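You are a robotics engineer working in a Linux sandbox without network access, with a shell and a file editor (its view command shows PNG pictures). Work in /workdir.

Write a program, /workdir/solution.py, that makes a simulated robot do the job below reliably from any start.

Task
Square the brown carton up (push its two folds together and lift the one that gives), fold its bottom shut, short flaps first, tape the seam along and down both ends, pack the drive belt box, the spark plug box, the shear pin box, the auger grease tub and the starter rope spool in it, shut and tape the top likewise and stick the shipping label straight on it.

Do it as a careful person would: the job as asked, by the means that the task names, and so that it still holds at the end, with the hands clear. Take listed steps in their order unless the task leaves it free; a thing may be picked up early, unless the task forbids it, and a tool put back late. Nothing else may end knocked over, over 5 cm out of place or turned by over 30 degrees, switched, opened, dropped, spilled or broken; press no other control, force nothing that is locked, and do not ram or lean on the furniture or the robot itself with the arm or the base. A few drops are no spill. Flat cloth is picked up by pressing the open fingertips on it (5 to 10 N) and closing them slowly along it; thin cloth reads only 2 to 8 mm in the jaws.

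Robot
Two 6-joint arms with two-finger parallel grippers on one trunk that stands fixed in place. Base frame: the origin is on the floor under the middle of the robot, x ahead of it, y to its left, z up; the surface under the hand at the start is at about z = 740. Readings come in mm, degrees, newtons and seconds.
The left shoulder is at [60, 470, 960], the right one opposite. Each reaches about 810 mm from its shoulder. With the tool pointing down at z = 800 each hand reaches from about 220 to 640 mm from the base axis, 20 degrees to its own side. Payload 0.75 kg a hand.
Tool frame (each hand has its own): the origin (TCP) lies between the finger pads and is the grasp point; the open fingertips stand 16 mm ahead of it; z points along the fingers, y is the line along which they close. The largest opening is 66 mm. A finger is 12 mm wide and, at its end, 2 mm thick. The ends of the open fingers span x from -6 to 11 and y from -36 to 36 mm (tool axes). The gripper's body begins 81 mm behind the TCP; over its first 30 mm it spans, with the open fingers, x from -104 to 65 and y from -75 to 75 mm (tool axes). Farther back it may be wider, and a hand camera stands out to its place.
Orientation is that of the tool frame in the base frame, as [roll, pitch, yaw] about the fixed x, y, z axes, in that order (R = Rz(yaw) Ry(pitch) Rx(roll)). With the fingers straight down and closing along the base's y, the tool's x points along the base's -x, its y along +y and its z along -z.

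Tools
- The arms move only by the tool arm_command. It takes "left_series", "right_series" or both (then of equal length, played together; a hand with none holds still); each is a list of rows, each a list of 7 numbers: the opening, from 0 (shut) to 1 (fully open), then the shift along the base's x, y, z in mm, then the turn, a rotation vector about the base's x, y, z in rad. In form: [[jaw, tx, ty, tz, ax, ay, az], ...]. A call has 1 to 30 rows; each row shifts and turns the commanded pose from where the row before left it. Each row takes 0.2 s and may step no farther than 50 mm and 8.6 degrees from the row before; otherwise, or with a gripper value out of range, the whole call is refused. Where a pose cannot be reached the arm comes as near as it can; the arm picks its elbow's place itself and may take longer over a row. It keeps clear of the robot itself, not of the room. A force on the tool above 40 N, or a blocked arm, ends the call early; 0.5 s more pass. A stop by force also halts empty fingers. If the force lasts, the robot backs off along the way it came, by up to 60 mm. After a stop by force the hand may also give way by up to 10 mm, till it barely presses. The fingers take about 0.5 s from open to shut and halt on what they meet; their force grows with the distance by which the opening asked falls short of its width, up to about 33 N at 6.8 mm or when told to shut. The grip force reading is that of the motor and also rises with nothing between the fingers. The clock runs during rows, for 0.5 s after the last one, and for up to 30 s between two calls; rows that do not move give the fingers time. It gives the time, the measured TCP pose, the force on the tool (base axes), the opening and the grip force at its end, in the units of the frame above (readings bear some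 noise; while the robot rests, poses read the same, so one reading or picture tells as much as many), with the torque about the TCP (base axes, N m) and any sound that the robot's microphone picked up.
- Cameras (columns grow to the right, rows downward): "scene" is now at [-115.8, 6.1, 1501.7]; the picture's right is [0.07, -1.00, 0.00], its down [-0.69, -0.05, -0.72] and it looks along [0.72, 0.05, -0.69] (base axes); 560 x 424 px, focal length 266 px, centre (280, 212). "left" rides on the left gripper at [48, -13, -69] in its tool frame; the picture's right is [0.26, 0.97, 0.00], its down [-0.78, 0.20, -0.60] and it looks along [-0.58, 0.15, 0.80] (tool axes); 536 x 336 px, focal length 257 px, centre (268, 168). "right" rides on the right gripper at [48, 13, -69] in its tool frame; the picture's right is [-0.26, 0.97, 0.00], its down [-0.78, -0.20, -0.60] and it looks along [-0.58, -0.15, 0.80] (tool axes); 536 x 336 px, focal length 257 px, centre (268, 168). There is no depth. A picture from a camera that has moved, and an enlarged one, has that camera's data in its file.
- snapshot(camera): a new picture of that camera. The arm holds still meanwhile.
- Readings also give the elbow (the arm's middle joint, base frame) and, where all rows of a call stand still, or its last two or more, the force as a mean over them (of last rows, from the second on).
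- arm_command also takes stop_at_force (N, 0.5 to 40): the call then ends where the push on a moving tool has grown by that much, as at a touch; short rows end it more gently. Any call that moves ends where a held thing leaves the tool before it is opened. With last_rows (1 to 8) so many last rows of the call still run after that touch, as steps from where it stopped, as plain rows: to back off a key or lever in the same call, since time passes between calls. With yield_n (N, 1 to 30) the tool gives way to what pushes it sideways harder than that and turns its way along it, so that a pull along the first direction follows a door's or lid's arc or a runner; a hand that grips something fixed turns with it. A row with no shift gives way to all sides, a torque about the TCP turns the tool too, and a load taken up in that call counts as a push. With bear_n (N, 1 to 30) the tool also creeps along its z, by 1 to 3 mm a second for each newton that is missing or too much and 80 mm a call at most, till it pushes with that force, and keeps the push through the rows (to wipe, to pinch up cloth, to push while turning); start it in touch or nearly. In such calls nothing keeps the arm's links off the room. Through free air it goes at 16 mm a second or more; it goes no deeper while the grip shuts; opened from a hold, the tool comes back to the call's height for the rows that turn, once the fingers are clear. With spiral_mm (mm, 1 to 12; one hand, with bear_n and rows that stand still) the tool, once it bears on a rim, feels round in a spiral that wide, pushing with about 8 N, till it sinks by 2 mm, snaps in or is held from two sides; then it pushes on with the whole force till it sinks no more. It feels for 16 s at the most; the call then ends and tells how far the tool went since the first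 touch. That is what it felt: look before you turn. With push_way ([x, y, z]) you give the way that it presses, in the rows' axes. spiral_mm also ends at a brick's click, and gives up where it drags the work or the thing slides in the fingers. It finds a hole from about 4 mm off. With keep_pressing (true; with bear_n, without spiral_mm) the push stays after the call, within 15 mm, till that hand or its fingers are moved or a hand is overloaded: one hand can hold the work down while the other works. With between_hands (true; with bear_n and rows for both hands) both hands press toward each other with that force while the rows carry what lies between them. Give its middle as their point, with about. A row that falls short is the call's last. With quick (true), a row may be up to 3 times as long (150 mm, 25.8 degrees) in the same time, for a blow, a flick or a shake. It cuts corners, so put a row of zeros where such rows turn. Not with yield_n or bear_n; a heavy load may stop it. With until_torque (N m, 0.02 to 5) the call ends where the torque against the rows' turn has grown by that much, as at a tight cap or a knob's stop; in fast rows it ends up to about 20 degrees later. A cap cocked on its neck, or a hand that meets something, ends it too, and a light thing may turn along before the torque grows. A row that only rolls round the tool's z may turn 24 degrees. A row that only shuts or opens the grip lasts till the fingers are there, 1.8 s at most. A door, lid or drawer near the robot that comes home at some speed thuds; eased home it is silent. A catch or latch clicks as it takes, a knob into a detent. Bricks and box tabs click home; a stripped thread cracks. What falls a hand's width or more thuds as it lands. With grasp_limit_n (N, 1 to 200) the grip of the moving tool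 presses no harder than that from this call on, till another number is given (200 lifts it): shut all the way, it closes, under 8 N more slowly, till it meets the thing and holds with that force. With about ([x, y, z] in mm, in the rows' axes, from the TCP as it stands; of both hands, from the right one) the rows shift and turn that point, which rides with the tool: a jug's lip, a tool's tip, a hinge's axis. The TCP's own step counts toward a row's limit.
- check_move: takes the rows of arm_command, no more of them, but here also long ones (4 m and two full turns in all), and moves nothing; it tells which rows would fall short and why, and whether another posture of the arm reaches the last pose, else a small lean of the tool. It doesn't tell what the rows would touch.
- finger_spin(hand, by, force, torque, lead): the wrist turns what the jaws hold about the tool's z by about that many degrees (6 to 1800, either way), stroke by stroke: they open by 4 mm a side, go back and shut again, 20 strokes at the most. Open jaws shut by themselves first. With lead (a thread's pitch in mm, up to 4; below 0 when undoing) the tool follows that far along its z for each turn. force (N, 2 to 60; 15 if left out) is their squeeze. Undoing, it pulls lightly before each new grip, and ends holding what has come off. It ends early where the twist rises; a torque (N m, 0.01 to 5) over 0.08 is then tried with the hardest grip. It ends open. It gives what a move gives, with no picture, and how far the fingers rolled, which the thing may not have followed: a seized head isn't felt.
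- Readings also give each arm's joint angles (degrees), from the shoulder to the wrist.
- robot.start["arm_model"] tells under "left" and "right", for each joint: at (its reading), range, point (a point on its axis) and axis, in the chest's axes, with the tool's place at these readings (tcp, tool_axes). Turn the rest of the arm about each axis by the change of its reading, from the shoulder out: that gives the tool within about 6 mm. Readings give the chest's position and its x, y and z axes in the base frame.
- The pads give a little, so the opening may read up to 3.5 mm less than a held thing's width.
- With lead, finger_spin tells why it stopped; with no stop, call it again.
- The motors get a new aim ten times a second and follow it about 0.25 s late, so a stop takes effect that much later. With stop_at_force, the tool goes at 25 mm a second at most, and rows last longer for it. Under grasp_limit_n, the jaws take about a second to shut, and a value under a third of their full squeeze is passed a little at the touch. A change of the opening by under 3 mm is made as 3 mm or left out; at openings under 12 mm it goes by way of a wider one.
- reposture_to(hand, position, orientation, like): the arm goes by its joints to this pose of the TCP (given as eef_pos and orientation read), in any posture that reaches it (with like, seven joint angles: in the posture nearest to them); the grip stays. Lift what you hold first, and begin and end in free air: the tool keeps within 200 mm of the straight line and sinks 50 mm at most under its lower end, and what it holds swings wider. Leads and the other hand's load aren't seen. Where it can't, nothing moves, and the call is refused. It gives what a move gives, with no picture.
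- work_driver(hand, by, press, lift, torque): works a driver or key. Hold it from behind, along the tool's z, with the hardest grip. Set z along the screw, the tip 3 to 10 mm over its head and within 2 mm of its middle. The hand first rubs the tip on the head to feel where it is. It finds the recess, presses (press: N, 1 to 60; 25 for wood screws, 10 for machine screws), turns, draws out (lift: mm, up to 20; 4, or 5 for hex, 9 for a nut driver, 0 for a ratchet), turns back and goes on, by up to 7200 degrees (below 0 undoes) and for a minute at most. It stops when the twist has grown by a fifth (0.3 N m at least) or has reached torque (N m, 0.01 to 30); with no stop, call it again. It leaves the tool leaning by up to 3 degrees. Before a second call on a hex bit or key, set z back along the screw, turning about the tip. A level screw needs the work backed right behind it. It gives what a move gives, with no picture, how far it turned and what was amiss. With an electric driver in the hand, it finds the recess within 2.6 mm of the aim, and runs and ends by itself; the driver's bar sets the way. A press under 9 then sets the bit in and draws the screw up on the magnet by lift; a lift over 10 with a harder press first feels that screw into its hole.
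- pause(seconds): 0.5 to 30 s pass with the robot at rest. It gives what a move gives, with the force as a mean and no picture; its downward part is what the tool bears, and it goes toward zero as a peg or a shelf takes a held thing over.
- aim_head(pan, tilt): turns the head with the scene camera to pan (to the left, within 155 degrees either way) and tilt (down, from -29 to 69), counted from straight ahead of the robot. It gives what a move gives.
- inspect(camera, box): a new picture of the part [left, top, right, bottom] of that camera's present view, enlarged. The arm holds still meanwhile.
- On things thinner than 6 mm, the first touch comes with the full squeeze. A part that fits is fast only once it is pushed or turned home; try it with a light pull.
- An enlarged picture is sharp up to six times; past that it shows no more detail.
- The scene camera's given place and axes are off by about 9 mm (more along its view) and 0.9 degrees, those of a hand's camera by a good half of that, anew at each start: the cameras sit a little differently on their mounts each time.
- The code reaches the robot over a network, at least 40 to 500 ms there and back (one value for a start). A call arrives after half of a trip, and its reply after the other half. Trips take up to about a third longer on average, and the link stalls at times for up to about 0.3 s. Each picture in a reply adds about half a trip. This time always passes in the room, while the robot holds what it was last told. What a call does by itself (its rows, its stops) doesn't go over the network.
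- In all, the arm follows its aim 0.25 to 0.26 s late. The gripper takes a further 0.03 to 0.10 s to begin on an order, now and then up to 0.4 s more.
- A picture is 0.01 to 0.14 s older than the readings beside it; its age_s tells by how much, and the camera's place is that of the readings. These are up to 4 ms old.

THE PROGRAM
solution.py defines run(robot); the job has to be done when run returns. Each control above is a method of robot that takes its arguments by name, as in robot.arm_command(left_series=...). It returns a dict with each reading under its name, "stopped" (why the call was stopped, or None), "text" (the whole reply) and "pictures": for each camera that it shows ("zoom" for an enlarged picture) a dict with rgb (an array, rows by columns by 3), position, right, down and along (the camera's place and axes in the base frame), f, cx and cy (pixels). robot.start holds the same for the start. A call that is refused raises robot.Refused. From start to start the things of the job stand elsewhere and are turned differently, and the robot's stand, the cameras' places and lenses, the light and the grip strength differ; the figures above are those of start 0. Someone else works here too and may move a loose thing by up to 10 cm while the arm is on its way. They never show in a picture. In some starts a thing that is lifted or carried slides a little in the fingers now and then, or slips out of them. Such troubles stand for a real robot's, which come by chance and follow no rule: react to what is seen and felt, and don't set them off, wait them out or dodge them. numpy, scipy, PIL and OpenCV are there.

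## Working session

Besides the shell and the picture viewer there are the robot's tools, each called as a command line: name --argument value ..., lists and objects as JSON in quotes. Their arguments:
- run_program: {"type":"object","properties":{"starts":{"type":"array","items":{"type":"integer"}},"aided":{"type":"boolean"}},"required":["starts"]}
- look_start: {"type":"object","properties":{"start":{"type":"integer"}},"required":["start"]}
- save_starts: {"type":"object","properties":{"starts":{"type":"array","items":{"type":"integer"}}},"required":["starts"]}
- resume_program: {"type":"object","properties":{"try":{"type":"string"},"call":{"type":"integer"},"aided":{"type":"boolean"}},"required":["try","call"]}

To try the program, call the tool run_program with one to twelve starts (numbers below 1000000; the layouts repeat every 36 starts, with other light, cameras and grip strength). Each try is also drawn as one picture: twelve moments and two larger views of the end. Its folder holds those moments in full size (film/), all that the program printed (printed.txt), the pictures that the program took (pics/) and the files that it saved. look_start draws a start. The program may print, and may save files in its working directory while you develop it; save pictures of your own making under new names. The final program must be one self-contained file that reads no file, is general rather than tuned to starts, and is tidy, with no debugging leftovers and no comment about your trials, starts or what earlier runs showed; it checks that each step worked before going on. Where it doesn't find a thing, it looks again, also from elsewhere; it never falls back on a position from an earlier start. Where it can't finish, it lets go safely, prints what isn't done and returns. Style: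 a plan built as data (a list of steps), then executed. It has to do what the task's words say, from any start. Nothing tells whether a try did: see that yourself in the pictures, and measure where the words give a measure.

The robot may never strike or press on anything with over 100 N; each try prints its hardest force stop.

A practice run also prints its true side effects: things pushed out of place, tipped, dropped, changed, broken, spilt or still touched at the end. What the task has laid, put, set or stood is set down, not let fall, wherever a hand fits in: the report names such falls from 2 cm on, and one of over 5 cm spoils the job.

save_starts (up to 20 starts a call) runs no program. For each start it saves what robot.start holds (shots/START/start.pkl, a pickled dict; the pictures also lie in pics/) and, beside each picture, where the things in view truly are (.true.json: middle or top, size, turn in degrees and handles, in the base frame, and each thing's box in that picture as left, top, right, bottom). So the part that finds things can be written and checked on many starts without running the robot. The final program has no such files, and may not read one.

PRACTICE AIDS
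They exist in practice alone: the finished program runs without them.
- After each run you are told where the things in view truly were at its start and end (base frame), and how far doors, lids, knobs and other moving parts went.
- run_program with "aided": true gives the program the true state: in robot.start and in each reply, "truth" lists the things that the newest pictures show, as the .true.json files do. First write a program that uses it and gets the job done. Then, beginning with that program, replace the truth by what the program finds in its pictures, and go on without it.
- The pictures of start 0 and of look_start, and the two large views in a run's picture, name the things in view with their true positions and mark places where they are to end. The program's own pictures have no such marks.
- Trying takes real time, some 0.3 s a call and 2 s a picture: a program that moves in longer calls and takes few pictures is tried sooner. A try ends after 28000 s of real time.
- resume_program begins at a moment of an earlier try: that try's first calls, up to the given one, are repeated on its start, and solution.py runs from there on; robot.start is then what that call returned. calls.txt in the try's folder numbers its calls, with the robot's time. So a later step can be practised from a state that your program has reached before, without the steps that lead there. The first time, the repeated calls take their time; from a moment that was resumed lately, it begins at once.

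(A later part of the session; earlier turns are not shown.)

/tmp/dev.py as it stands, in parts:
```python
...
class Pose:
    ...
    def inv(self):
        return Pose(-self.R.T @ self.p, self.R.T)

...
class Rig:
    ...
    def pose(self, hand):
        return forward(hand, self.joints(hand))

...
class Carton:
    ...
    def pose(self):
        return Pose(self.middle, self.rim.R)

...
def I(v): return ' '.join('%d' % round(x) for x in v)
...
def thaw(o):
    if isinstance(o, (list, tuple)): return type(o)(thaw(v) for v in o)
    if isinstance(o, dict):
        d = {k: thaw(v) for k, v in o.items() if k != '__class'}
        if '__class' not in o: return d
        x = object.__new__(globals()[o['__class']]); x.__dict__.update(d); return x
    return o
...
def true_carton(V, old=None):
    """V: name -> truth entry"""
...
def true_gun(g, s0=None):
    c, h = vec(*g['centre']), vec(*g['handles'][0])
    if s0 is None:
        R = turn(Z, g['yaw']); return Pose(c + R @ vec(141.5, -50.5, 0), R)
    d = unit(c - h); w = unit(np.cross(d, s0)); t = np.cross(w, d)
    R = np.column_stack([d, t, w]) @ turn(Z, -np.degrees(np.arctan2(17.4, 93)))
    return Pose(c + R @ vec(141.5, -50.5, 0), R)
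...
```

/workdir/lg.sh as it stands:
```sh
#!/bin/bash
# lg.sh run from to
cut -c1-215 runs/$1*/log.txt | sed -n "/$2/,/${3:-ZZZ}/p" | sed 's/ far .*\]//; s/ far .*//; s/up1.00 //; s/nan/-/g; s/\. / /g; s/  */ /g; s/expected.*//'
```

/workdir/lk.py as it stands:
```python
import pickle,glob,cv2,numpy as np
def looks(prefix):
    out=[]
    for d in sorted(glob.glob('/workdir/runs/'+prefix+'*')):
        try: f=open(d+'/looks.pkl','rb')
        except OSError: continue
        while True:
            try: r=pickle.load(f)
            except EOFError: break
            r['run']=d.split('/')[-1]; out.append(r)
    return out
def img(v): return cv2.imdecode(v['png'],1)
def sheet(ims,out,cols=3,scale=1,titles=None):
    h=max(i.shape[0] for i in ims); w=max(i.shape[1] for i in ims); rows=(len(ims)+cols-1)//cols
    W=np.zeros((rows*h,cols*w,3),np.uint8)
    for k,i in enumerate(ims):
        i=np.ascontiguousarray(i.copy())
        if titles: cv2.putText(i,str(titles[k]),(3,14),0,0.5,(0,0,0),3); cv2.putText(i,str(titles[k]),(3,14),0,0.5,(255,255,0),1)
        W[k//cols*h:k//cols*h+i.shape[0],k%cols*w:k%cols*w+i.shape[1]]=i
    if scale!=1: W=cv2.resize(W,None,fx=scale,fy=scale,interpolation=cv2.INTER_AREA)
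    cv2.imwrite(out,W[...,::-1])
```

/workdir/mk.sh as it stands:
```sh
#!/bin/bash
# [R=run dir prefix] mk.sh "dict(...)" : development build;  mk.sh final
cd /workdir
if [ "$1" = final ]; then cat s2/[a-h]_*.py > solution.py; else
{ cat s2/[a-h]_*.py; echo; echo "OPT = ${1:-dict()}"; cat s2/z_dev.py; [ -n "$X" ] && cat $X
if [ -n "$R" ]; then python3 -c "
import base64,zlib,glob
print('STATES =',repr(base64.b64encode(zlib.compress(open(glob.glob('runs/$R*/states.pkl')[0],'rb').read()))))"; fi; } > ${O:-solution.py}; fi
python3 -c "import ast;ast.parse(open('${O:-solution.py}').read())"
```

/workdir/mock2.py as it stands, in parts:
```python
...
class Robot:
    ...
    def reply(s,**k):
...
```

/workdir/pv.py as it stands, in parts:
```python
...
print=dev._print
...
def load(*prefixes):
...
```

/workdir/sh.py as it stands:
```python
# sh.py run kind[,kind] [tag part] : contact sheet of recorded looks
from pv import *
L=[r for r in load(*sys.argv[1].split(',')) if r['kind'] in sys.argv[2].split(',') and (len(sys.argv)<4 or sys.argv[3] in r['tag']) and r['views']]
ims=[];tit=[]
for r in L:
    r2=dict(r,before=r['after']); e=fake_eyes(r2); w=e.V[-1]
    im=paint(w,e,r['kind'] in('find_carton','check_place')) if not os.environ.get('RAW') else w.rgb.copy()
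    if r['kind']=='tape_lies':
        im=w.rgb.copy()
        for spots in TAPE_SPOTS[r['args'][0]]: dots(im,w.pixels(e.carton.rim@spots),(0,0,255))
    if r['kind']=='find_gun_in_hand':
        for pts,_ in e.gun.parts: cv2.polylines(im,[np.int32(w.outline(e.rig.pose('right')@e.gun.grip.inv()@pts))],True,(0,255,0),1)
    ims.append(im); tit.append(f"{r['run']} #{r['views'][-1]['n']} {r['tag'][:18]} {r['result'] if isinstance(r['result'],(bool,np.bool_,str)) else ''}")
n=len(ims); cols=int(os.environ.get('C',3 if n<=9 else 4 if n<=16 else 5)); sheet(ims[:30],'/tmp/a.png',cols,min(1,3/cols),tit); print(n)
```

View /tmp/a.png

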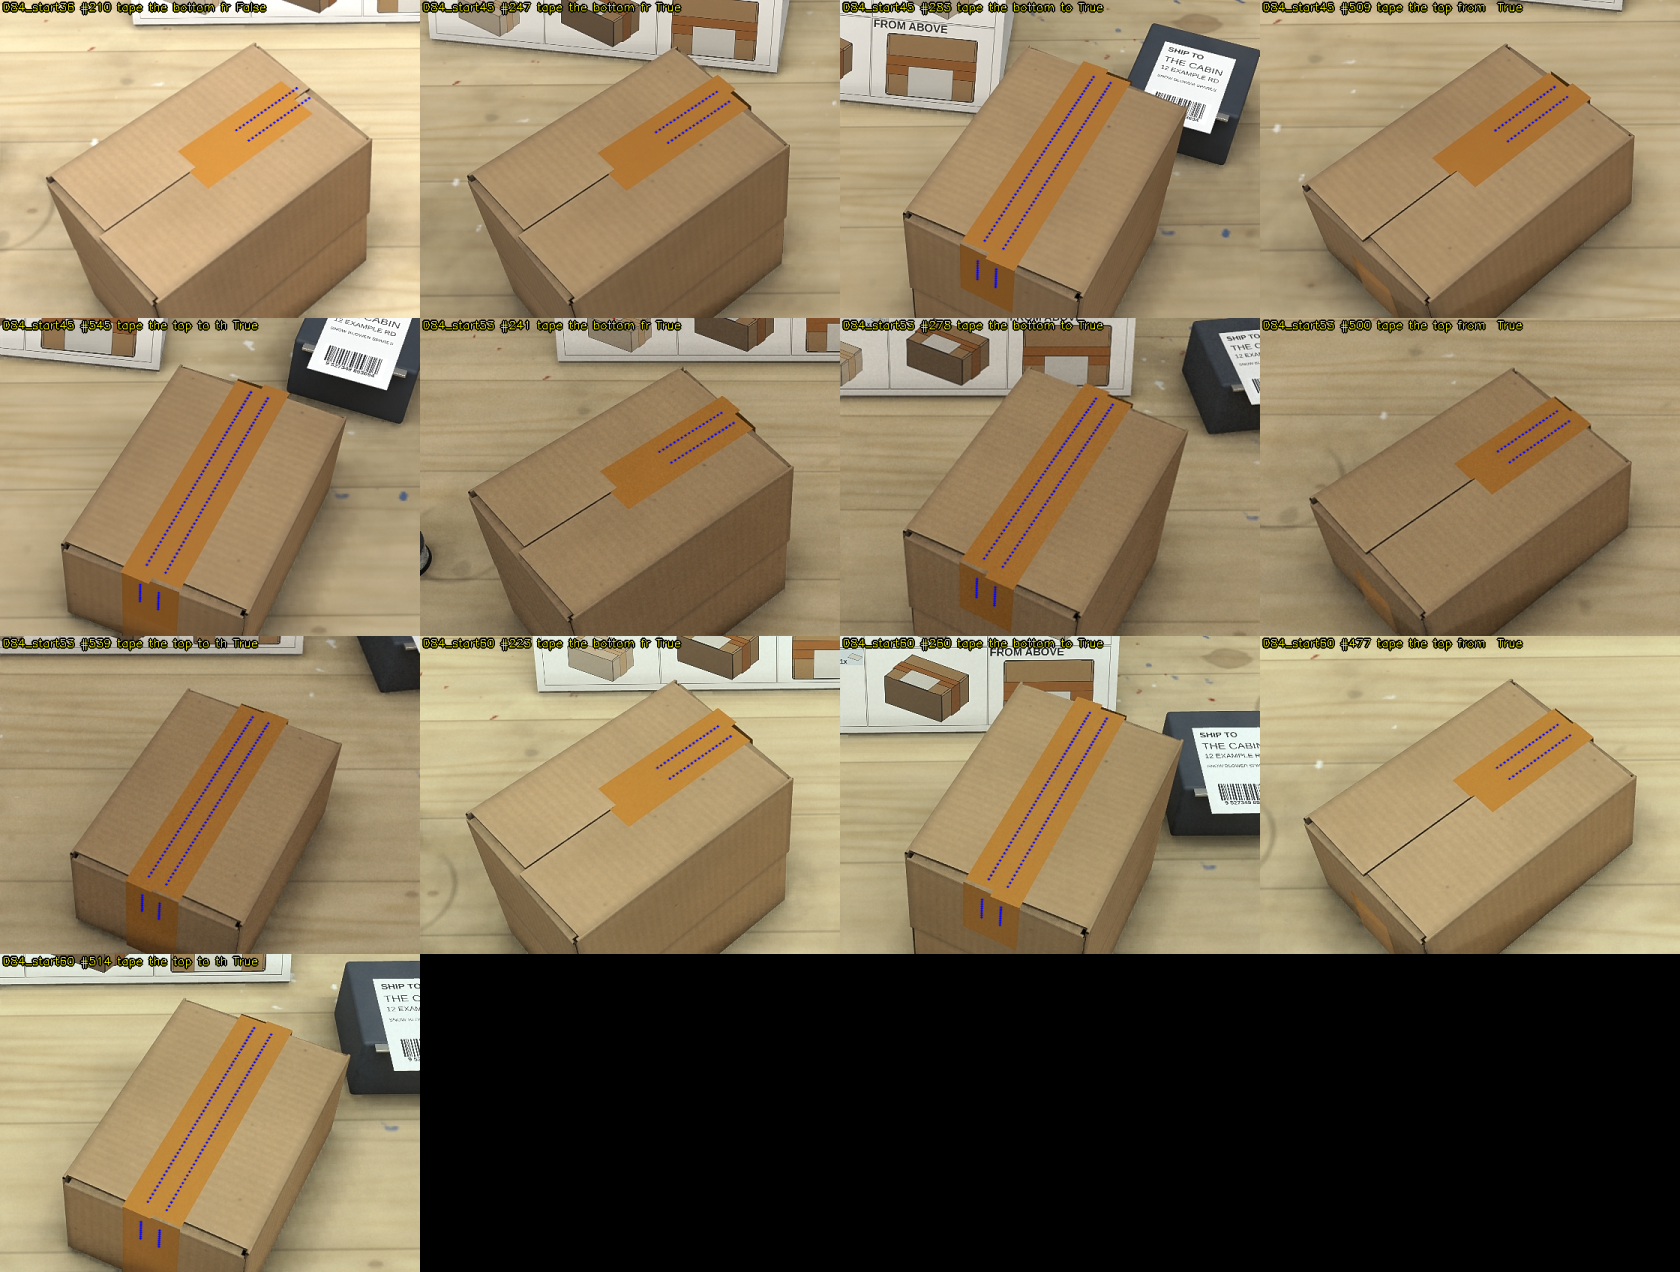

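```bash
cd /workdir; cat > gt.py <<'EOF'
# gt.py run from to : true roller in the carton's frame and true grip, call by call
from pv import *
d=glob.glob('runs/'+sys.argv[1]+'*')[0]; H=pickle.load(open(d+'/hist.pkl','rb')); S=pickle.load(open(d+'/states.pkl','rb')); arms=thaw(list(S.values())[-1][3])
rig=object.__new__(Rig); rig.arms=arms; rig.reply={}; C=None
for n,name,tag,r in H:
    rig.reply.update(r); T={t['name']:t for t in r.get('truth',[])}
    C=true_carton(T) or C
    if int(sys.argv[2])<=n<=int(sys.argv[3]) and 'red tape gun' in T:
        P=rig.pose('right'); G=true_gun(T['red tape gun'],-P.R[:,1]); g=G.inv()@P; K=C.rim.inv()@G
        print(n,name[:7],'roller',I(K.p),'lean %.0f'%np.degrees(np.arctan2(K.R[0,0],-K.R[2,0])),'grip',I(g.p),'droop %.1f'%np.degrees(np.arcsin(g.R[0,2])),'F',I(C.rim.R.T@r['right_contact_force']),r.get('heard') or '')
EOF
python3 gt.py 084_start36 183 232; echo; python3 gt.py 084_start45 220 243;  echo; python3 gt.py 084_start53 225 236; echo; python3 gt.py 084_start45 262 278
```

```text
183 arm_com roller -544 213 -148 lean -90 grip -194 29 -1 droop 0.2 F -3 -1 7 
184 arm_com roller -547 178 -44 lean -29 grip -201 27 -3 droop 42.0 F 0 0 -7 
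185 arm_com roller -274 460 -24 lean 29 grip -206 38 -7 droop 42.4 F -3 -4 -2 

220 arm_com roller -576 210 -74 lean -29 grip -211 30 -12 droop 52.8 F 1 0 -7 
221 arm_com roller -308 426 -45 lean 22 grip -204 34 -2 droop 52.3 F -3 -6 -2 

Traceback (most recent call last):
  File "/workdir/gt.py", line 10, in <module>
    print(n,name[:7],'roller',I(K.p),'lean %.0f'%np.degrees(np.arctan2(K.R[0,0],-K.R[2,0])),'grip',I(g.p),'droop %.1f'%np.degrees(np.arcsin(g.R[0,2])),'F',I(C.rim.R.T@r['right_contact_force']),r.get('heard') or '')
                                                                                                                                                                       ~^^^^^^^^^^^^^^^^^^^^^^^
KeyError: 'right_contact_force'
Traceback (most recent call last):
  File "/workdir/gt.py", line 10, in <module>
    print(n,name[:7],'roller',I(K.p),'lean %.0f'%np.degrees(np.arctan2(K.R[0,0],-K.R[2,0])),'grip',I(g.p),'droop %.1f'%np.degrees(np.arcsin(g.R[0,2])),'F',I(C.rim.R.T@r['right_contact_force']),r.get('heard') or '')
                                                                                                                                                                       ~^^^^^^^^^^^^^^^^^^^^^^^
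KeyError: 'right_contact_force'
Traceback (most recent call last):
  File "/workdir/gt.py", line 10, in <module>
    print(n,name[:7],'roller',I(K.p),'lean %.0f'%np.degrees(np.arctan2(K.R[0,0],-K.R[2,0])),'grip',I(g.p),'droop %.1f'%np.degrees(np.arcsin(g.R[0,2])),'F',I(C.rim.R.T@r['right_contact_force']),r.get('heard') or '')
                                                                                                                                                                       ~^^^^^^^^^^^^^^^^^^^^^^^
KeyError: 'right_contact_force'
Traceback (most recent call last):
  File "/workdir/gt.py", line 10, in <module>
    print(n,name[:7],'roller',I(K.p),'lean %.0f'%np.degrees(np.arctan2(K.R[0,0],-K.R[2,0])),'grip',I(g.p),'droop %.1f'%np.degrees(np.arcsin(g.R[0,2])),'F',I(C.rim.R.T@r['right_contact_force']),r.get('heard') or '')
                                                                                                                                                                       ~^^^^^^^^^^^^^^^^^^^^^^^
KeyError: 'right_contact_force'
```

```bash
cd /workdir; sed -i "s/C.rim.R.T@r\['right_contact_force'\]/C.rim.R.T@rig.reply['right_contact_force']/" gt.py; python3 gt.py 084_start36 183 232; echo; python3 gt.py 084_start45 220 243;  echo; python3 gt.py 084_start53 225 236; echo; python3 gt.py 084_start45 262 278
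```

```text
183 arm_com roller -544 213 -148 lean -90 grip -194 29 -1 droop 0.2 F -3 -1 7 
184 arm_com roller -547 178 -44 lean -29 grip -201 27 -3 droop 42.0 F 0 0 -7 
185 arm_com roller -274 460 -24 lean 29 grip -206 38 -7 droop 42.4 F -3 -4 -2 
186 inspect roller -274 460 -24 lean 29 grip -206 38 -7 droop 42.4 F -3 -4 -2 
187 arm_com roller -273 459 -25 lean 30 grip -206 38 -6 droop 42.5 F -3 -3 -2 
188 arm_com roller -273 460 -25 lean 30 grip -206 38 -7 droop 42.5 F -2 -4 -2 
189 arm_com roller -273 460 -25 lean 30 grip -206 38 -7 droop 42.5 F -3 -3 -3 
190 inspect roller -273 460 -25 lean 30 grip -206 38 -7 droop 42.5 F -3 -3 -3 
191 arm_com roller -272 459 -25 lean 30 grip -206 38 -7 droop 42.5 F -2 -3 -3 
192 arm_com roller -273 459 -25 lean 30 grip -206 38 -6 droop 42.5 F -1 -3 -3 
193 arm_com roller -170 -1 15 lean 49 grip -208 39 -4 droop 42.4 F 5 9 -5 
194 inspect roller -170 -2 16 lean 49 grip -208 39 -3 droop 42.4 F 5 9 -5 
195 arm_com roller -169 4 15 lean 49 grip -211 39 -4 droop 42.5 F 6 10 -5 
196 arm_com roller -137 6 -32 lean 57 grip -211 38 -4 droop 43.2 F -2 -2 -2 
197 arm_com roller -126 14 -53 lean 51 grip -211 39 -3 droop 40.7 F -13 -9 -4 rip
198 arm_com roller -126 21 -22 lean 48 grip -212 39 -2 droop 38.5 F -5 -2 -8 
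199 arm_com roller -135 18 8 lean 43 grip -211 40 -2 droop 37.8 F -1 0 -8 
200 arm_com roller -100 -2 24 lean 33 grip -212 40 -5 droop 44.7 F 0 0 -7 
201 arm_com roller -77 -4 15 lean 38 grip -211 38 -6 droop 46.4 F -2 -2 5 snap, rip
202 arm_com roller -35 -7 14 lean 27 grip -210 39 -7 droop 47.7 F -1 1 -3 rip, rip, rip
203 arm_com roller 5 -9 13 lean 21 grip -210 38 -7 droop 47.2 F -2 9 0 rip, rip
204 arm_com roller -22 -14 49 lean 21 grip -210 40 -6 droop 48.0 F 0 10 -10 
205 arm_com roller -66 -15 78 lean 34 grip -218 40 -7 droop 49.4 F 2 11 -10 snap
206 arm_com roller -289 433 -59 lean 20 grip -217 38 -10 droop 54.7 F -4 -5 -3 
207 arm_com roller -294 432 -59 lean 21 grip -217 38 -10 droop 54.7 F -3 -5 -3 
208 arm_com roller -294 433 -59 lean 21 grip -217 38 -10 droop 54.8 F -2 -4 -4 
209 inspect roller -294 433 -59 lean 21 grip -217 38 -10 droop 54.8 F -2 -4 -4 
210 inspect roller -296 435 -59 lean 20 grip -217 38 -10 droop 54.8 F -2 -4 -4 
211 inspect roller -296 435 -59 lean 20 grip -217 38 -10 droop 54.8 F -2 -4 -4 
212 inspect roller -296 435 -59 lean 20 grip -217 38 -10 droop 54.8 F -2 -4 -4 
213 inspect roller -296 435 -59 lean 20 grip -217 38 -10 droop 54.8 F -2 -4 -4 
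214 inspect roller -295 435 -59 lean 21 grip -217 38 -10 droop 54.8 F -2 -4 -4 
215 arm_com roller -293 434 -60 lean 21 grip -217 38 -10 droop 54.9 F -2 -3 -4 
216 arm_com roller -293 434 -60 lean 21 grip -217 38 -10 droop 54.9 F -2 -2 -4 
217 arm_com roller -293 434 -60 lean 21 grip -217 38 -10 droop 54.9 F -2 -2 -4 
218 inspect roller -293 434 -60 lean 21 grip -217 38 -10 droop 54.9 F -2 -2 -5 
219 arm_com roller -291 434 -59 lean 21 grip -217 38 -10 droop 54.9 F -2 -2 -5 
220 arm_com roller -291 433 -60 lean 21 grip -218 38 -11 droop 54.9 F -1 -2 -5 
221 arm_com roller -161 -34 10 lean 49 grip -220 39 -7 droop 54.3 F 5 10 -5 
222 inspect roller -162 -36 9 lean 49 grip -220 39 -7 droop 54.8 F 5 10 -5 
223 arm_com roller -168 -4 18 lean 49 grip -220 39 -7 droop 54.5 F 6 10 -7 
224 arm_com roller -135 2 -32 lean 57 grip -220 38 -7 droop 54.4 F -3 -2 -2 
225 arm_com roller -126 0 -53 lean 50 grip -221 40 -7 droop 54.4 F -13 -10 -4 rip
226 arm_com roller -126 1 -21 lean 49 grip -221 40 -7 droop 54.3 F -6 1 -8 rip
227 arm_com roller -131 -3 14 lean 44 grip -221 40 -7 droop 54.5 F -3 -8 -4 
228 arm_com roller -106 -2 20 lean 30 grip -220 41 -8 droop 55.1 F -1 -2 -5 
229 arm_com roller -80 -10 14 lean 36 grip -220 39 -8 droop 57.4 F -2 -7 5 rip
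230 arm_com roller -35 -13 14 lean 27 grip -220 39 -9 droop 57.6 F -1 6 1 rip, rip, rip
231 arm_com roller 7 -10 14 lean 21 grip -219 39 -9 droop 57.2 F -2 10 -3 rip, rip
232 arm_com roller 4 -12 14 lean 21 grip -219 38 -9 droop 57.7 F -2 8 -2 

220 arm_com roller -576 210 -74 lean -29 grip -211 30 -12 droop 52.8 F 1 0 -7 
221 arm_com roller -308 426 -45 lean 22 grip -204 34 -2 droop 52.3 F -3 -6 -2 
222 inspect roller -308 426 -45 lean 22 grip -204 34 -2 droop 52.3 F -3 -6 -2 
223 arm_com roller -310 427 -47 lean 21 grip -204 34 -2 droop 52.8 F -2 -4 -2 
224 arm_com roller -310 427 -47 lean 21 grip -204 34 -2 droop 52.8 F -3 -4 -2 
225 arm_com roller -310 427 -47 lean 21 grip -204 34 -2 droop 52.8 F -3 -4 -4 
226 inspect roller -310 427 -47 lean 21 grip -204 34 -2 droop 52.8 F -3 -4 -4 
227 arm_com roller -309 428 -46 lean 21 grip -204 34 -2 droop 52.4 F -2 -4 -4 
228 arm_com roller -308 428 -47 lean 21 grip -204 34 -3 droop 52.8 F -2 -3 -3 
229 arm_com roller -173 4 15 lean 49 grip -206 33 -4 droop 52.6 F 4 8 -5 
230 arm_com roller -171 -5 20 lean 50 grip -206 32 -3 droop 52.4 F 4 10 -6 
231 inspect roller -171 -4 19 lean 50 grip -207 33 -3 droop 52.0 F 4 10 -6 
232 arm_com roller -171 -2 20 lean 50 grip -207 33 -4 droop 52.1 F -1 -1 -3 
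233 arm_com roller -143 -5 -35 lean 58 grip -207 33 -4 droop 52.6 F -1 -2 -1 
234 arm_com roller -126 1 -49 lean 53 grip -208 33 -4 droop 52.8 F -11 -9 -4 rip
235 arm_com roller -127 0 -16 lean 50 grip -207 34 -4 droop 52.4 F -5 0 -8 rip
236 arm_com roller -134 -6 16 lean 45 grip -207 34 -4 droop 52.8 F 0 0 -8 
237 arm_com roller -110 -4 20 lean 31 grip -207 34 -4 droop 52.7 F -1 0 -7 
238 arm_com roller -84 -9 14 lean 37 grip -209 33 -5 droop 54.8 F -2 0 5 rip
239 arm_com roller -44 -7 13 lean 27 grip -208 33 -5 droop 54.6 F -2 6 1 rip, rip
240 arm_com roller -3 -7 13 lean 20 grip -208 33 -6 droop 54.4 F -2 3 3 rip, rip, rip
241 arm_com roller -27 -12 53 lean 22 grip -209 33 -6 droop 55.1 F -1 11 -9 
242 arm_com roller -72 -10 88 lean 35 grip -209 33 -5 droop 55.1 F 2 10 -10 snap
243 arm_com roller -308 414 -56 lean 20 grip -207 33 -3 droop 55.6 F -3 -6 -3 

225 inspect roller -175 -1 19 lean 49 grip -201 30 -8 droop 52.2 F 5 9 -5 
226 arm_com roller -167 2 21 lean 52 grip -203 30 -8 droop 52.3 F -1 -1 -3 
227 arm_com roller -139 0 -31 lean 58 grip -202 31 -8 droop 52.5 F -1 -2 -4 
228 arm_com roller -126 2 -31 lean 56 grip -202 31 -9 droop 52.1 F -12 -9 -3 rip
229 arm_com roller -126 3 -3 lean 53 grip -202 31 -9 droop 51.7 F -6 -2 -7 rip
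230 arm_com roller -126 -2 31 lean 48 grip -202 31 -8 droop 52.1 F -1 0 -7 rip
231 arm_com roller -101 1 29 lean 35 grip -204 30 -8 droop 51.5 F -1 -1 -7 
232 arm_com roller -81 4 15 lean 38 grip -203 29 -8 droop 51.6 F -3 -9 5 rip
233 arm_com roller -41 4 15 lean 27 grip -204 29 -8 droop 51.2 F -1 8 -2 rip
234 arm_com roller -1 3 14 lean 20 grip -205 29 -7 droop 51.5 F -4 8 -1 rip, rip, rip
235 arm_com roller -24 0 53 lean 22 grip -204 29 -8 droop 51.8 F 0 11 -10 
236 arm_com roller -70 2 91 lean 36 grip -203 29 -8 droop 52.0 F 2 10 -9 snap

262 inspect roller -46 -14 66 lean 1 grip -210 32 -5 droop 56.4 F 5 8 -11 
263 arm_com roller -50 -6 70 lean 0 grip -209 31 -5 droop 56.8 F 4 9 -11 
264 arm_com roller -49 -3 17 lean 0 grip -209 32 -6 droop 56.7 F -5 -11 2 
265 arm_com roller -39 -3 14 lean 2 grip -208 32 -5 droop 56.0 F -4 -3 14 rip
266 arm_com roller 25 -1 13 lean -4 grip -209 31 -6 droop 56.1 F -3 -8 7 rip, rip
267 arm_com roller 59 -1 14 lean -21 grip -208 32 -7 droop 55.2 F -1 1 4 rip, rip
268 arm_com roller 99 -1 13 lean -36 grip -209 32 -8 droop 56.0 F -5 7 -2 rip, rip
269 arm_com roller 110 -3 37 lean -36 grip -209 31 -7 droop 56.1 F -5 8 -8 
270 arm_com roller 145 -2 31 lean -48 grip -210 31 -8 droop 56.1 F -7 8 -8 
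271 arm_com roller 138 2 -4 lean -58 grip -210 32 -9 droop 56.2 F 0 -1 -2 
272 arm_com roller 126 -4 -17 lean -51 grip -211 31 -8 droop 55.6 F 13 -9 -3 rip
273 arm_com roller 126 -4 -35 lean -51 grip -210 31 -9 droop 56.1 F 8 -1 -1 rip
274 arm_com roller 125 -4 -54 lean -51 grip -210 31 -8 droop 55.9 F 9 -2 -1 rip
275 arm_com roller 166 -2 -53 lean -43 grip -210 31 -8 droop 55.1 F 1 -1 -6 
276 arm_com roller 170 -6 -6 lean -29 grip -210 31 -8 droop 55.7 F 0 0 -7 
277 arm_com roller 167 -1 43 lean -19 grip -211 30 -8 droop 55.7 F 1 0 -7 snap
278 arm_com roller 136 -2 85 lean -14 grip -210 31 -8 droop 56.0 F -3 10 -12 
```

```bash
cd /workdir; ./lg.sh 084_start45 "fold the short bottom flaps in" "spread" | grep -v "^ find #"; ./lg.sh 084_start45 "to label it" | grep -v "^ find #.*[bs][op][xo]"; ./lg.sh 084_start53 "to label it";  ./lg.sh 084_start60 "to label it"; grep -h -A2 "check_place.*Carton" runs/084*/log.txt | grep -B1 "|l .* F .* [23][0-9] w" | grep -o "F [-0-9 ]*w" | tr '\n' ' '
```

```text
== 7 fold the short bottom flaps in #166 t242 real 371
 #167 |l 236 77 1010 e -3 -4 -4 F -2 4 -1 w0 |r 449 -129 1015 e 1 0 0 F -7 -5 -3 w0 || 347 -22 917 m136 t83 fl [0 0 0 0.] 
 #168 |l 240 80 1015 e 1 0 1 F -1 0 -3 w0 || 348 -22 917 m136 t83 fl [0 0 0 0.] 
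 check_place #169 0.4s STUCK Carton 
PRINT Trouble as I fold the short bottom flaps in: the carton seems to have been moved.
 #170 |l 233 88 1096 e 1 -1 -7 F -1 3 -3 w0 
 #171 |l 355 442 1029 e -2 -2 5 F 4 0 2 w0 |r 359 -445 1024 e 2 -1 0 F 5 1 2 w0 || 347 -22 917 m136 t83 fl [0 0 0 0.] 
 find_carton #172 1.9s q 0.60 346 -26 916 m135 t84 fl [ 0 -0 1 -2.] | 
 #176 |l 246 82 1014 e 5 3 0 F -2 4 -2 w0 |r 448 -128 1014 e -2 2 0 F -10 -7 -4 w0 || 348 -22 917 m136 t83 fl [- 0 0 0.] 
 #177 |l 240 78 1013 e -1 -1 -1 F -2 5 -3 w0 || 348 -23 917 m136 t83 fl [- 0 0 0.] 
 check_place #177 0.0s Carton 
 #178 |l 299 19 917 e -1 -1 10 F 6 -8 4 w0 |r 387 -68 911 e -5 3 3 F -2 5 6 w0 || 348 -22 917 m134 t87 fl [- -2 95 -2.] 
 #180 |l 284 38 1005 e 0 1 -10 F 1 1 -4 w0 |r 412 -91 1013 e 4 -4 -2 F -7 -7 -3 w0 || 352 -27 917 m135 t87 fl [- -2 51 -2.] 
 #181 |r 354 -443 1021 e -3 1 -3 F 4 0 1 w0 |l 354 443 1028 e -3 -1 4 F 4 0 1 w0 || 352 -27 917 m135 t87 fl [- -2 51 -2.] 
 find_carton #182 1.3s q 0.68 350 -30 916 m134 t87 fl [46 -2 53 -4.] | 
== 8 spread the long bottom flaps #182 t271 real 430
== 33 slide the carton into reach to label it #552 t1040 real 1801
 #553 |l 320 75 851 e 4 -2 2 F 1 -1 1 w66 |r 461 -212 848 e -1 1 -1 F -4 -2 1 w66 || 392 -66 843 m153 t92 fl [90 90 90 90.] 
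 #554 |l 315 78 847 e -1 0 -2 F 2 -1 1 w66 
 check_place #555 0.2s Carton 
 #556 |l 323 52 798 e -1 3 -1 F -2 3 2 w66 |r 452 -188 800 e -1 -3 1 F -1 -1 1 w66 || 392 -66 843 m153 t92 fl [90 90 90 90.] 
 #557 |l 324 48 797 e 0 -1 -2 F -3 4 1 w66 |r 452 -185 799 e -1 0 0 F -6 -4 1 w66 
 #558 |l 352 128 799 e 1 -1 0 F -6 6 4 w66 |r 371 -96 797 e 6 -7 -2 F 6 -3 -2 w66 || 363 20 843 m129 t92 fl [90 90 90 90.] 
 #559 |l 360 181 853 e -1 -2 4 F 4 -1 -2 w66 |r 351 -134 852 e -4 9 3 F 4 4 -2 w66 || 360 21 843 m127 t92 fl [90 90 90 90.] 
 #560 |r 356 -444 1024 e -1 0 0 F 0 0 -4 w66 |l 357 441 1025 e 1 -3 1 F 0 1 -4 w66 || 359 22 843 m127 t92 fl [90 - - 90.] 
 find_carton #561 0.9s q 0.62 357 21 844 m126 t94 fl [90 85 90 68.] | 
== 34 take the label #561 t1058 real 1827
 find #562 0.2s q 1.01 label 580 -228 815 157 err -4 -4 0 0 
PRINT Trouble as I take the label: the hands cannot get there.
 find_carton #563 0.7s q 0.61 357 21 844 m126 t94 fl [90 86 90 68.] | 
 find #566 0.3s q -1.00 -1.00 0.93 tape gun 583 -467 769 -3 err -5 -1 0 1 
 find #566 0.2s q -1.00 1.01 1.01 label 579 -228 815 157 err -5 -4 0 0 
 find #567 0.3s q 1.01 label 580 -228 815 157 err -4 -4 0 0 
PRINT Trouble as I take the label: the hands cannot get there.
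 find_carton #568 0.7s q 0.62 357 21 844 m126 t94 fl [90 86 90 68.] | 
 find #571 0.3s q -1.00 -1.00 0.93 tape gun 583 -467 769 -3 err -5 -1 0 1 
 find #571 0.2s q -1.00 1.01 1.01 label 579 -228 815 157 err -5 -4 0 0 
 find #572 0.2s q 1.01 label 581 -229 815 156 err -3 -5 0 0 
PRINT Trouble as I take the label: the hands cannot get there.
 find_carton #573 0.6s q 0.62 357 21 844 m126 t94 fl [90 86 90 68.] | 
 find #576 0.3s q -1.00 -1.00 0.93 tape gun 583 -467 769 -3 err -5 -1 0 1 
 find #576 0.2s q -1.00 1.01 1.01 label 579 -228 815 157 err -5 -4 0 0 
PRINT NOT DONE take the label
end #576 t1058 real 1852
== 33 slide the carton into reach to label it #546 t1067 real 1835
 #547 |l 319 81 851 e 2 -1 2 F 0 0 2 w66 |r 458 -209 848 e 0 1 -1 F -5 -1 2 w66 || 392 -67 843 m152 t91 fl [- 90 90 90.] 
 #548 |l 317 81 848 e 0 -1 -1 F 1 0 3 w66 
 check_place #549 0.1s Carton 
 #550 |l 326 53 798 e 1 0 -1 F -1 2 2 w66 |r 449 -182 799 e 0 -1 0 F -5 -2 1 w66 || 392 -67 843 m152 t91 fl [90 90 90 90.] 
 #551 |l 349 128 800 e -2 0 1 F -3 1 2 w66 |r 366 -91 798 e 1 -3 -1 F 5 1 -3 w66 || 358 14 843 m129 t91 fl [90 90 90 90.] 
 #552 |l 363 183 849 e 1 1 0 F 4 -2 -4 w66 |r 354 -140 849 e -1 2 0 F 3 4 -3 w66 || 357 14 843 m128 t91 fl [90 90 90 90.] 
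 #553 |r 357 -442 1025 e 0 2 1 F 1 0 -4 w66 |l 359 444 1025 e 2 0 1 F 0 -1 -3 w66 || 357 14 843 m128 t91 fl [90 - - -] 
 find_carton #554 1.0s q 0.61 353 18 844 m128 t92 fl [90 78 90 68.] | 
== 34 take the label #554 t1086 real 1863
 find #555 0.2s q 1.01 label 651 -325 815 8 err -2 2 0 0 
 #556 |r 564 -331 864 e -3 -3 -1 F 1 1 1 w24 || 358 14 843 m128 t91 fl [- 90 90 90.] 
 #557 |r 567 -326 865 e 0 2 0 F -4 -1 1 w24 
 check_place #558 0.1s Feeder label 651 -325 815 8 err -2 2 0 0 
 #559 |r 574 -328 819 e 2 0 1 F -3 -1 4 w24 
 #560 |r 571 -328 817 e 0 0 -1 F 2 1 0 w24 
 #561 |r 609 -332 815 e -1 -1 0 F -4 -2 2 w24 
 #562 |r 613 -330 825 e 4 3 10 F -12 -2 15 w1 
 #563 |r 607 -332 830 e 0 -1 0 F 6 2 -1 w0 
 #564 |r 588 -328 916 e -4 2 -9 F 0 -1 -3 w0 
 label_waits #565 0.0s False
== 35 lay the label on the carton #565 t1103 real 1887
 #566 |r 486 -434 1022 e 0 -2 -2 F 4 2 1 w0 || 358 14 843 m128 t91 fl [- - 90 -] 
 #568 |r 348 -20 937 e 5 -1 -8 F -4 -4 0 w0 || 358 14 843 m128 t91 fl [- 90 90 90.] 
 #569 |r 343 -18 944 e -1 1 -1 F 0 0 -3 w0 
 check_place #570 0.2s Carton 
 #571 |r 355 -33 860 e 0 1 6 F -1 -2 6 w0 || 358 14 843 m129 t91 fl [90 90 90 90.] 
 #572 |r 356 -34 854 e 1 0 -5 F -4 -2 1 w12 
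 #573 |r 371 -58 859 e -2 -1 0 F 2 2 -3 w12 
 #574 |r 394 -80 904 e 2 0 0 F 0 -1 -3 w12 
 #575 |r 534 -428 1162 e -1 1 0 F 5 1 -1 w12 || 358 14 843 m128 t91 fl [90 - - -] 
 #577 |r 356 -446 1020 e 0 -2 -5 F -4 -1 -4 w12 
 find_carton #578 0.7s q 0.64 354 18 844 m129 t92 fl [90 80 90 67.] | 
 find_label #579 0.1s 2 30 3 -6 true {'name': 'shipping label', 'centre': [333.0, -2.0, 845.0], 'size': [76.0, 114.0, 0.0], 'yaw': 32.0, 'tilt': 0, 'foot_top_z': [845.0, 845.0]}
== 36 press the label on #579 t1132 real 1938
 #580 |r 327 1 897 e -3 0 -1 F -4 -7 -2 w44 || 358 14 843 m129 t91 fl [90 90 90 90.] 
 check_place #581 0.2s Carton 
 #582 |r 329 -1 850 e -1 -3 -5 F 0 2 2 w44 
 #583 |r 330 0 845 e 0 -1 -2 F 1 3 15 w44 
 #584 |r 332 4 861 e 2 3 6 F 0 1 -2 w44 
 #585 |r 318 20 854 e 1 0 -1 F -4 -8 0 w44 || 358 14 843 m129 t91 fl [90 90 90 90.] 
 #586 |r 317 19 845 e -1 -1 -2 F 2 4 18 w44 
 #587 |r 317 21 856 e -1 1 1 F 0 0 -2 w44 
 #588 |r 306 37 854 e 0 -1 -1 F -4 -8 -1 w44 
 #589 |r 305 37 845 e -1 -2 -2 F -4 -10 15 w44 || 358 15 843 m129 t91 fl [90 90 90 90.] 
 #590 |r 306 39 856 e -1 1 1 F 0 2 -2 w44 || 358 14 843 m129 t91 fl [90 90 90 90.] 
 #591 |r 342 -19 854 e 1 -1 -2 F 4 9 0 w44 || 358 14 843 m129 t91 fl [90 90 90 90.] 
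 #592 |r 341 -20 845 e 0 -3 -2 F -2 -5 14 w43 
 #593 |r 341 -16 857 e 0 2 2 F 0 0 -3 w44 
 #594 |r 353 -37 855 e 0 -1 0 F 6 7 -1 w44 
 #595 |r 352 -39 845 e 0 -3 -2 F -4 -6 14 w44 
 #596 |r 354 -36 855 e 1 0 -1 F 0 -1 -2 w44 
 #597 |r 352 -37 897 e -1 0 0 F 0 0 -3 w44 
 #598 |r 355 -444 1022 e -2 0 -2 F 4 1 2 w44 || 358 14 843 m128 t91 fl [90 - - -] 
 find_carton #599 0.6s q 0.65 354 18 844 m129 t92 fl [90 80 90 67.] | 
 find_label #600 0.1s 2 30 3 -6 true {'name': 'shipping label', 'centre': [333.0, -2.0, 845.0], 'size': [76.0, 114.0, 0.0], 'yaw': 32.0, 'tilt': 0, 'foot_top_z': [845.0, 845.0]}
PRINT ALL DONE
end #600 t1161 real 1983
== 33 slide the carton into reach to label it #521 t1043 real 1791
== 34 take the label #521 t1043 real 1791
 find #522 0.2s q 1.01 label 515 -274 815 0 err 0 1 0 0 
 #523 |r 428 -275 863 e -2 -1 -2 F 0 0 2 w24 || 389 -70 843 m152 t91 fl [- 90 90 90.] 
 check_place #524 0.1s Feeder label 515 -274 815 0 err 0 1 0 0 
 #525 |r 435 -273 819 e 0 1 1 F -2 -2 2 w24 
 #526 |r 472 -273 814 e -1 1 -1 F -3 -2 2 w24 
 #527 |r 474 -273 815 e 2 0 1 F -12 -4 12 w4 
 #528 |r 469 -275 829 e -1 -1 -1 F 3 3 -5 w0 
 #529 |r 457 -274 927 e 2 0 2 F 0 0 -4 w0 
 label_waits #530 0.0s False
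== 35 lay the label on the carton #530 t1058 real 1810
 #531 |r 381 -30 945 e -1 2 0 F -2 -7 1 w0 || 389 -70 843 m152 t91 fl [- 90 90 90.] 
 check_place #532 0.2s Carton 
 #533 |r 366 -24 856 e 1 -1 2 F -4 -10 3 w0 || 389 -70 843 m152 t91 fl [90 90 90 90.] 
 #534 |r 363 -23 857 e -2 0 -2 F 2 8 -3 w12 
 #535 |r 339 -9 857 e 1 0 -1 F -1 -6 2 w12 
 #536 |r 312 6 907 e 0 0 3 F 1 0 -3 w12 
 #537 |r 356 -444 1024 e -1 0 0 F 4 1 2 w12 || 389 -71 843 m152 t91 fl [- 90 90 -] 
 find_carton #538 0.8s q 0.59 387 -69 844 m152 t91 fl [90 86 90 84.] | 
 find_label #539 0.1s 3 -29 3 0 true {'name': 'shipping label', 'centre': [400.0, -44.0, 845.0], 'size': [76.0, 114.0, 0.0], 'yaw': -119.0, 'tilt': 0, 'foot_top_z': [844.0, 845.0]}
== 36 press the label on #539 t1075 real 1843
 #540 |r 398 -42 898 e -1 0 0 F -6 -6 0 w44 || 389 -70 843 m152 t91 fl [90 90 90 90.] 
 check_place #541 0.2s Carton 
 #542 |r 399 -42 853 e 0 0 -2 F 1 2 2 w44 
 #543 |r 399 -44 845 e 0 -1 -2 F -1 1 17 w43 || 389 -70 843 m152 t91 fl [90 90 90 90.] 
 #544 |r 402 -42 857 e 3 1 2 F 0 0 -3 w44 || 389 -70 843 m152 t91 fl [90 90 90 90.] 
 #545 |r 378 -34 853 e -1 -2 -2 F 5 7 0 w44 || 389 -70 843 m152 t91 fl [90 90 90 90.] 
 #546 |r 379 -34 845 e -1 -2 -2 F -4 -5 16 w43 
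 #547 |r 381 -31 856 e 1 2 0 F 1 -1 -3 w44 
 #548 |r 360 -22 854 e -1 -1 -1 F 4 6 0 w44 
 #549 |r 358 -24 846 e -3 -2 -2 F 0 -2 16 w43 
 #550 |r 360 -21 858 e 0 0 3 F -1 1 -3 w44 
 #551 |r 418 -53 856 e 0 0 1 F -6 -6 -1 w44 || 389 -70 843 m152 t91 fl [90 90 90 90.] 
 #552 |r 418 -55 845 e -1 -2 -2 F 2 1 18 w43 
 #553 |r 419 -54 857 e 1 -1 2 F 4 4 -2 w44 
 #554 |r 437 -62 853 e 0 2 -2 F -6 -6 -1 w44 
 #555 |r 436 -64 845 e -2 -1 -3 F 0 1 16 w44 
 #556 |r 437 -64 853 e -1 0 -2 F -1 0 -3 w44 
 #557 |r 439 -64 898 e 1 0 1 F 1 1 -3 w44 
 #558 |r 356 -445 1023 e 0 -1 -2 F 4 0 1 w44 || 389 -70 843 m152 t91 fl [- 90 90 -] 
 find_carton #559 0.7s q 0.58 387 -69 844 m152 t91 fl [90 86 90 84.] | 
 find_label #560 0.1s 3 -29 3 0 true {'name': 'shipping label', 'centre': [401.0, -44.0, 845.0], 'size': [76.0, 114.0, 0.0], 'yaw': -119.0, 'tilt': 0, 'foot_top_z': [844.0, 845.0]}
PRINT ALL DONE
end #560 t1104 real 1883
F -2 3 8 w F -1 -3 8 w F 1 0 20 w F 4 0 19 w F -1 1 12 w F 3 -4 30 w F -2 2 12 w F 2 1 32 w F -1 0 13 w F 1 -2 36 w F 2 -2 6 w F 4 -3 30 w F -1 1 12 w F 6 -8 24 w F 0 1 5 w F 3 -2 30 w F -1 4 11 w F 0 0 4 w F 1 -1 21 w F 5 4 16 w F -2 2 11 w F 5 -7 25 w F 2 -1 8 w F 2 -2 31 w F -1 2 13 w F 4 -4 24 w F 0 1 10 w F 2 -2 29 w F 1 0 6 w F 0 -3 10 w F 6 -6 17 w F 1 0 25 w F -2 2 12 w F 4 -6 24 w F 1 0 9 w F 5 -4 30 w F -2 -1 13 w F 6 -5 29 w F 2 0 4 w F 3 -2 26 w 
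```

```bash
cd /workdir; python3 sh.py 084 label_waits,find_label,check_place label
```

```text
14
```

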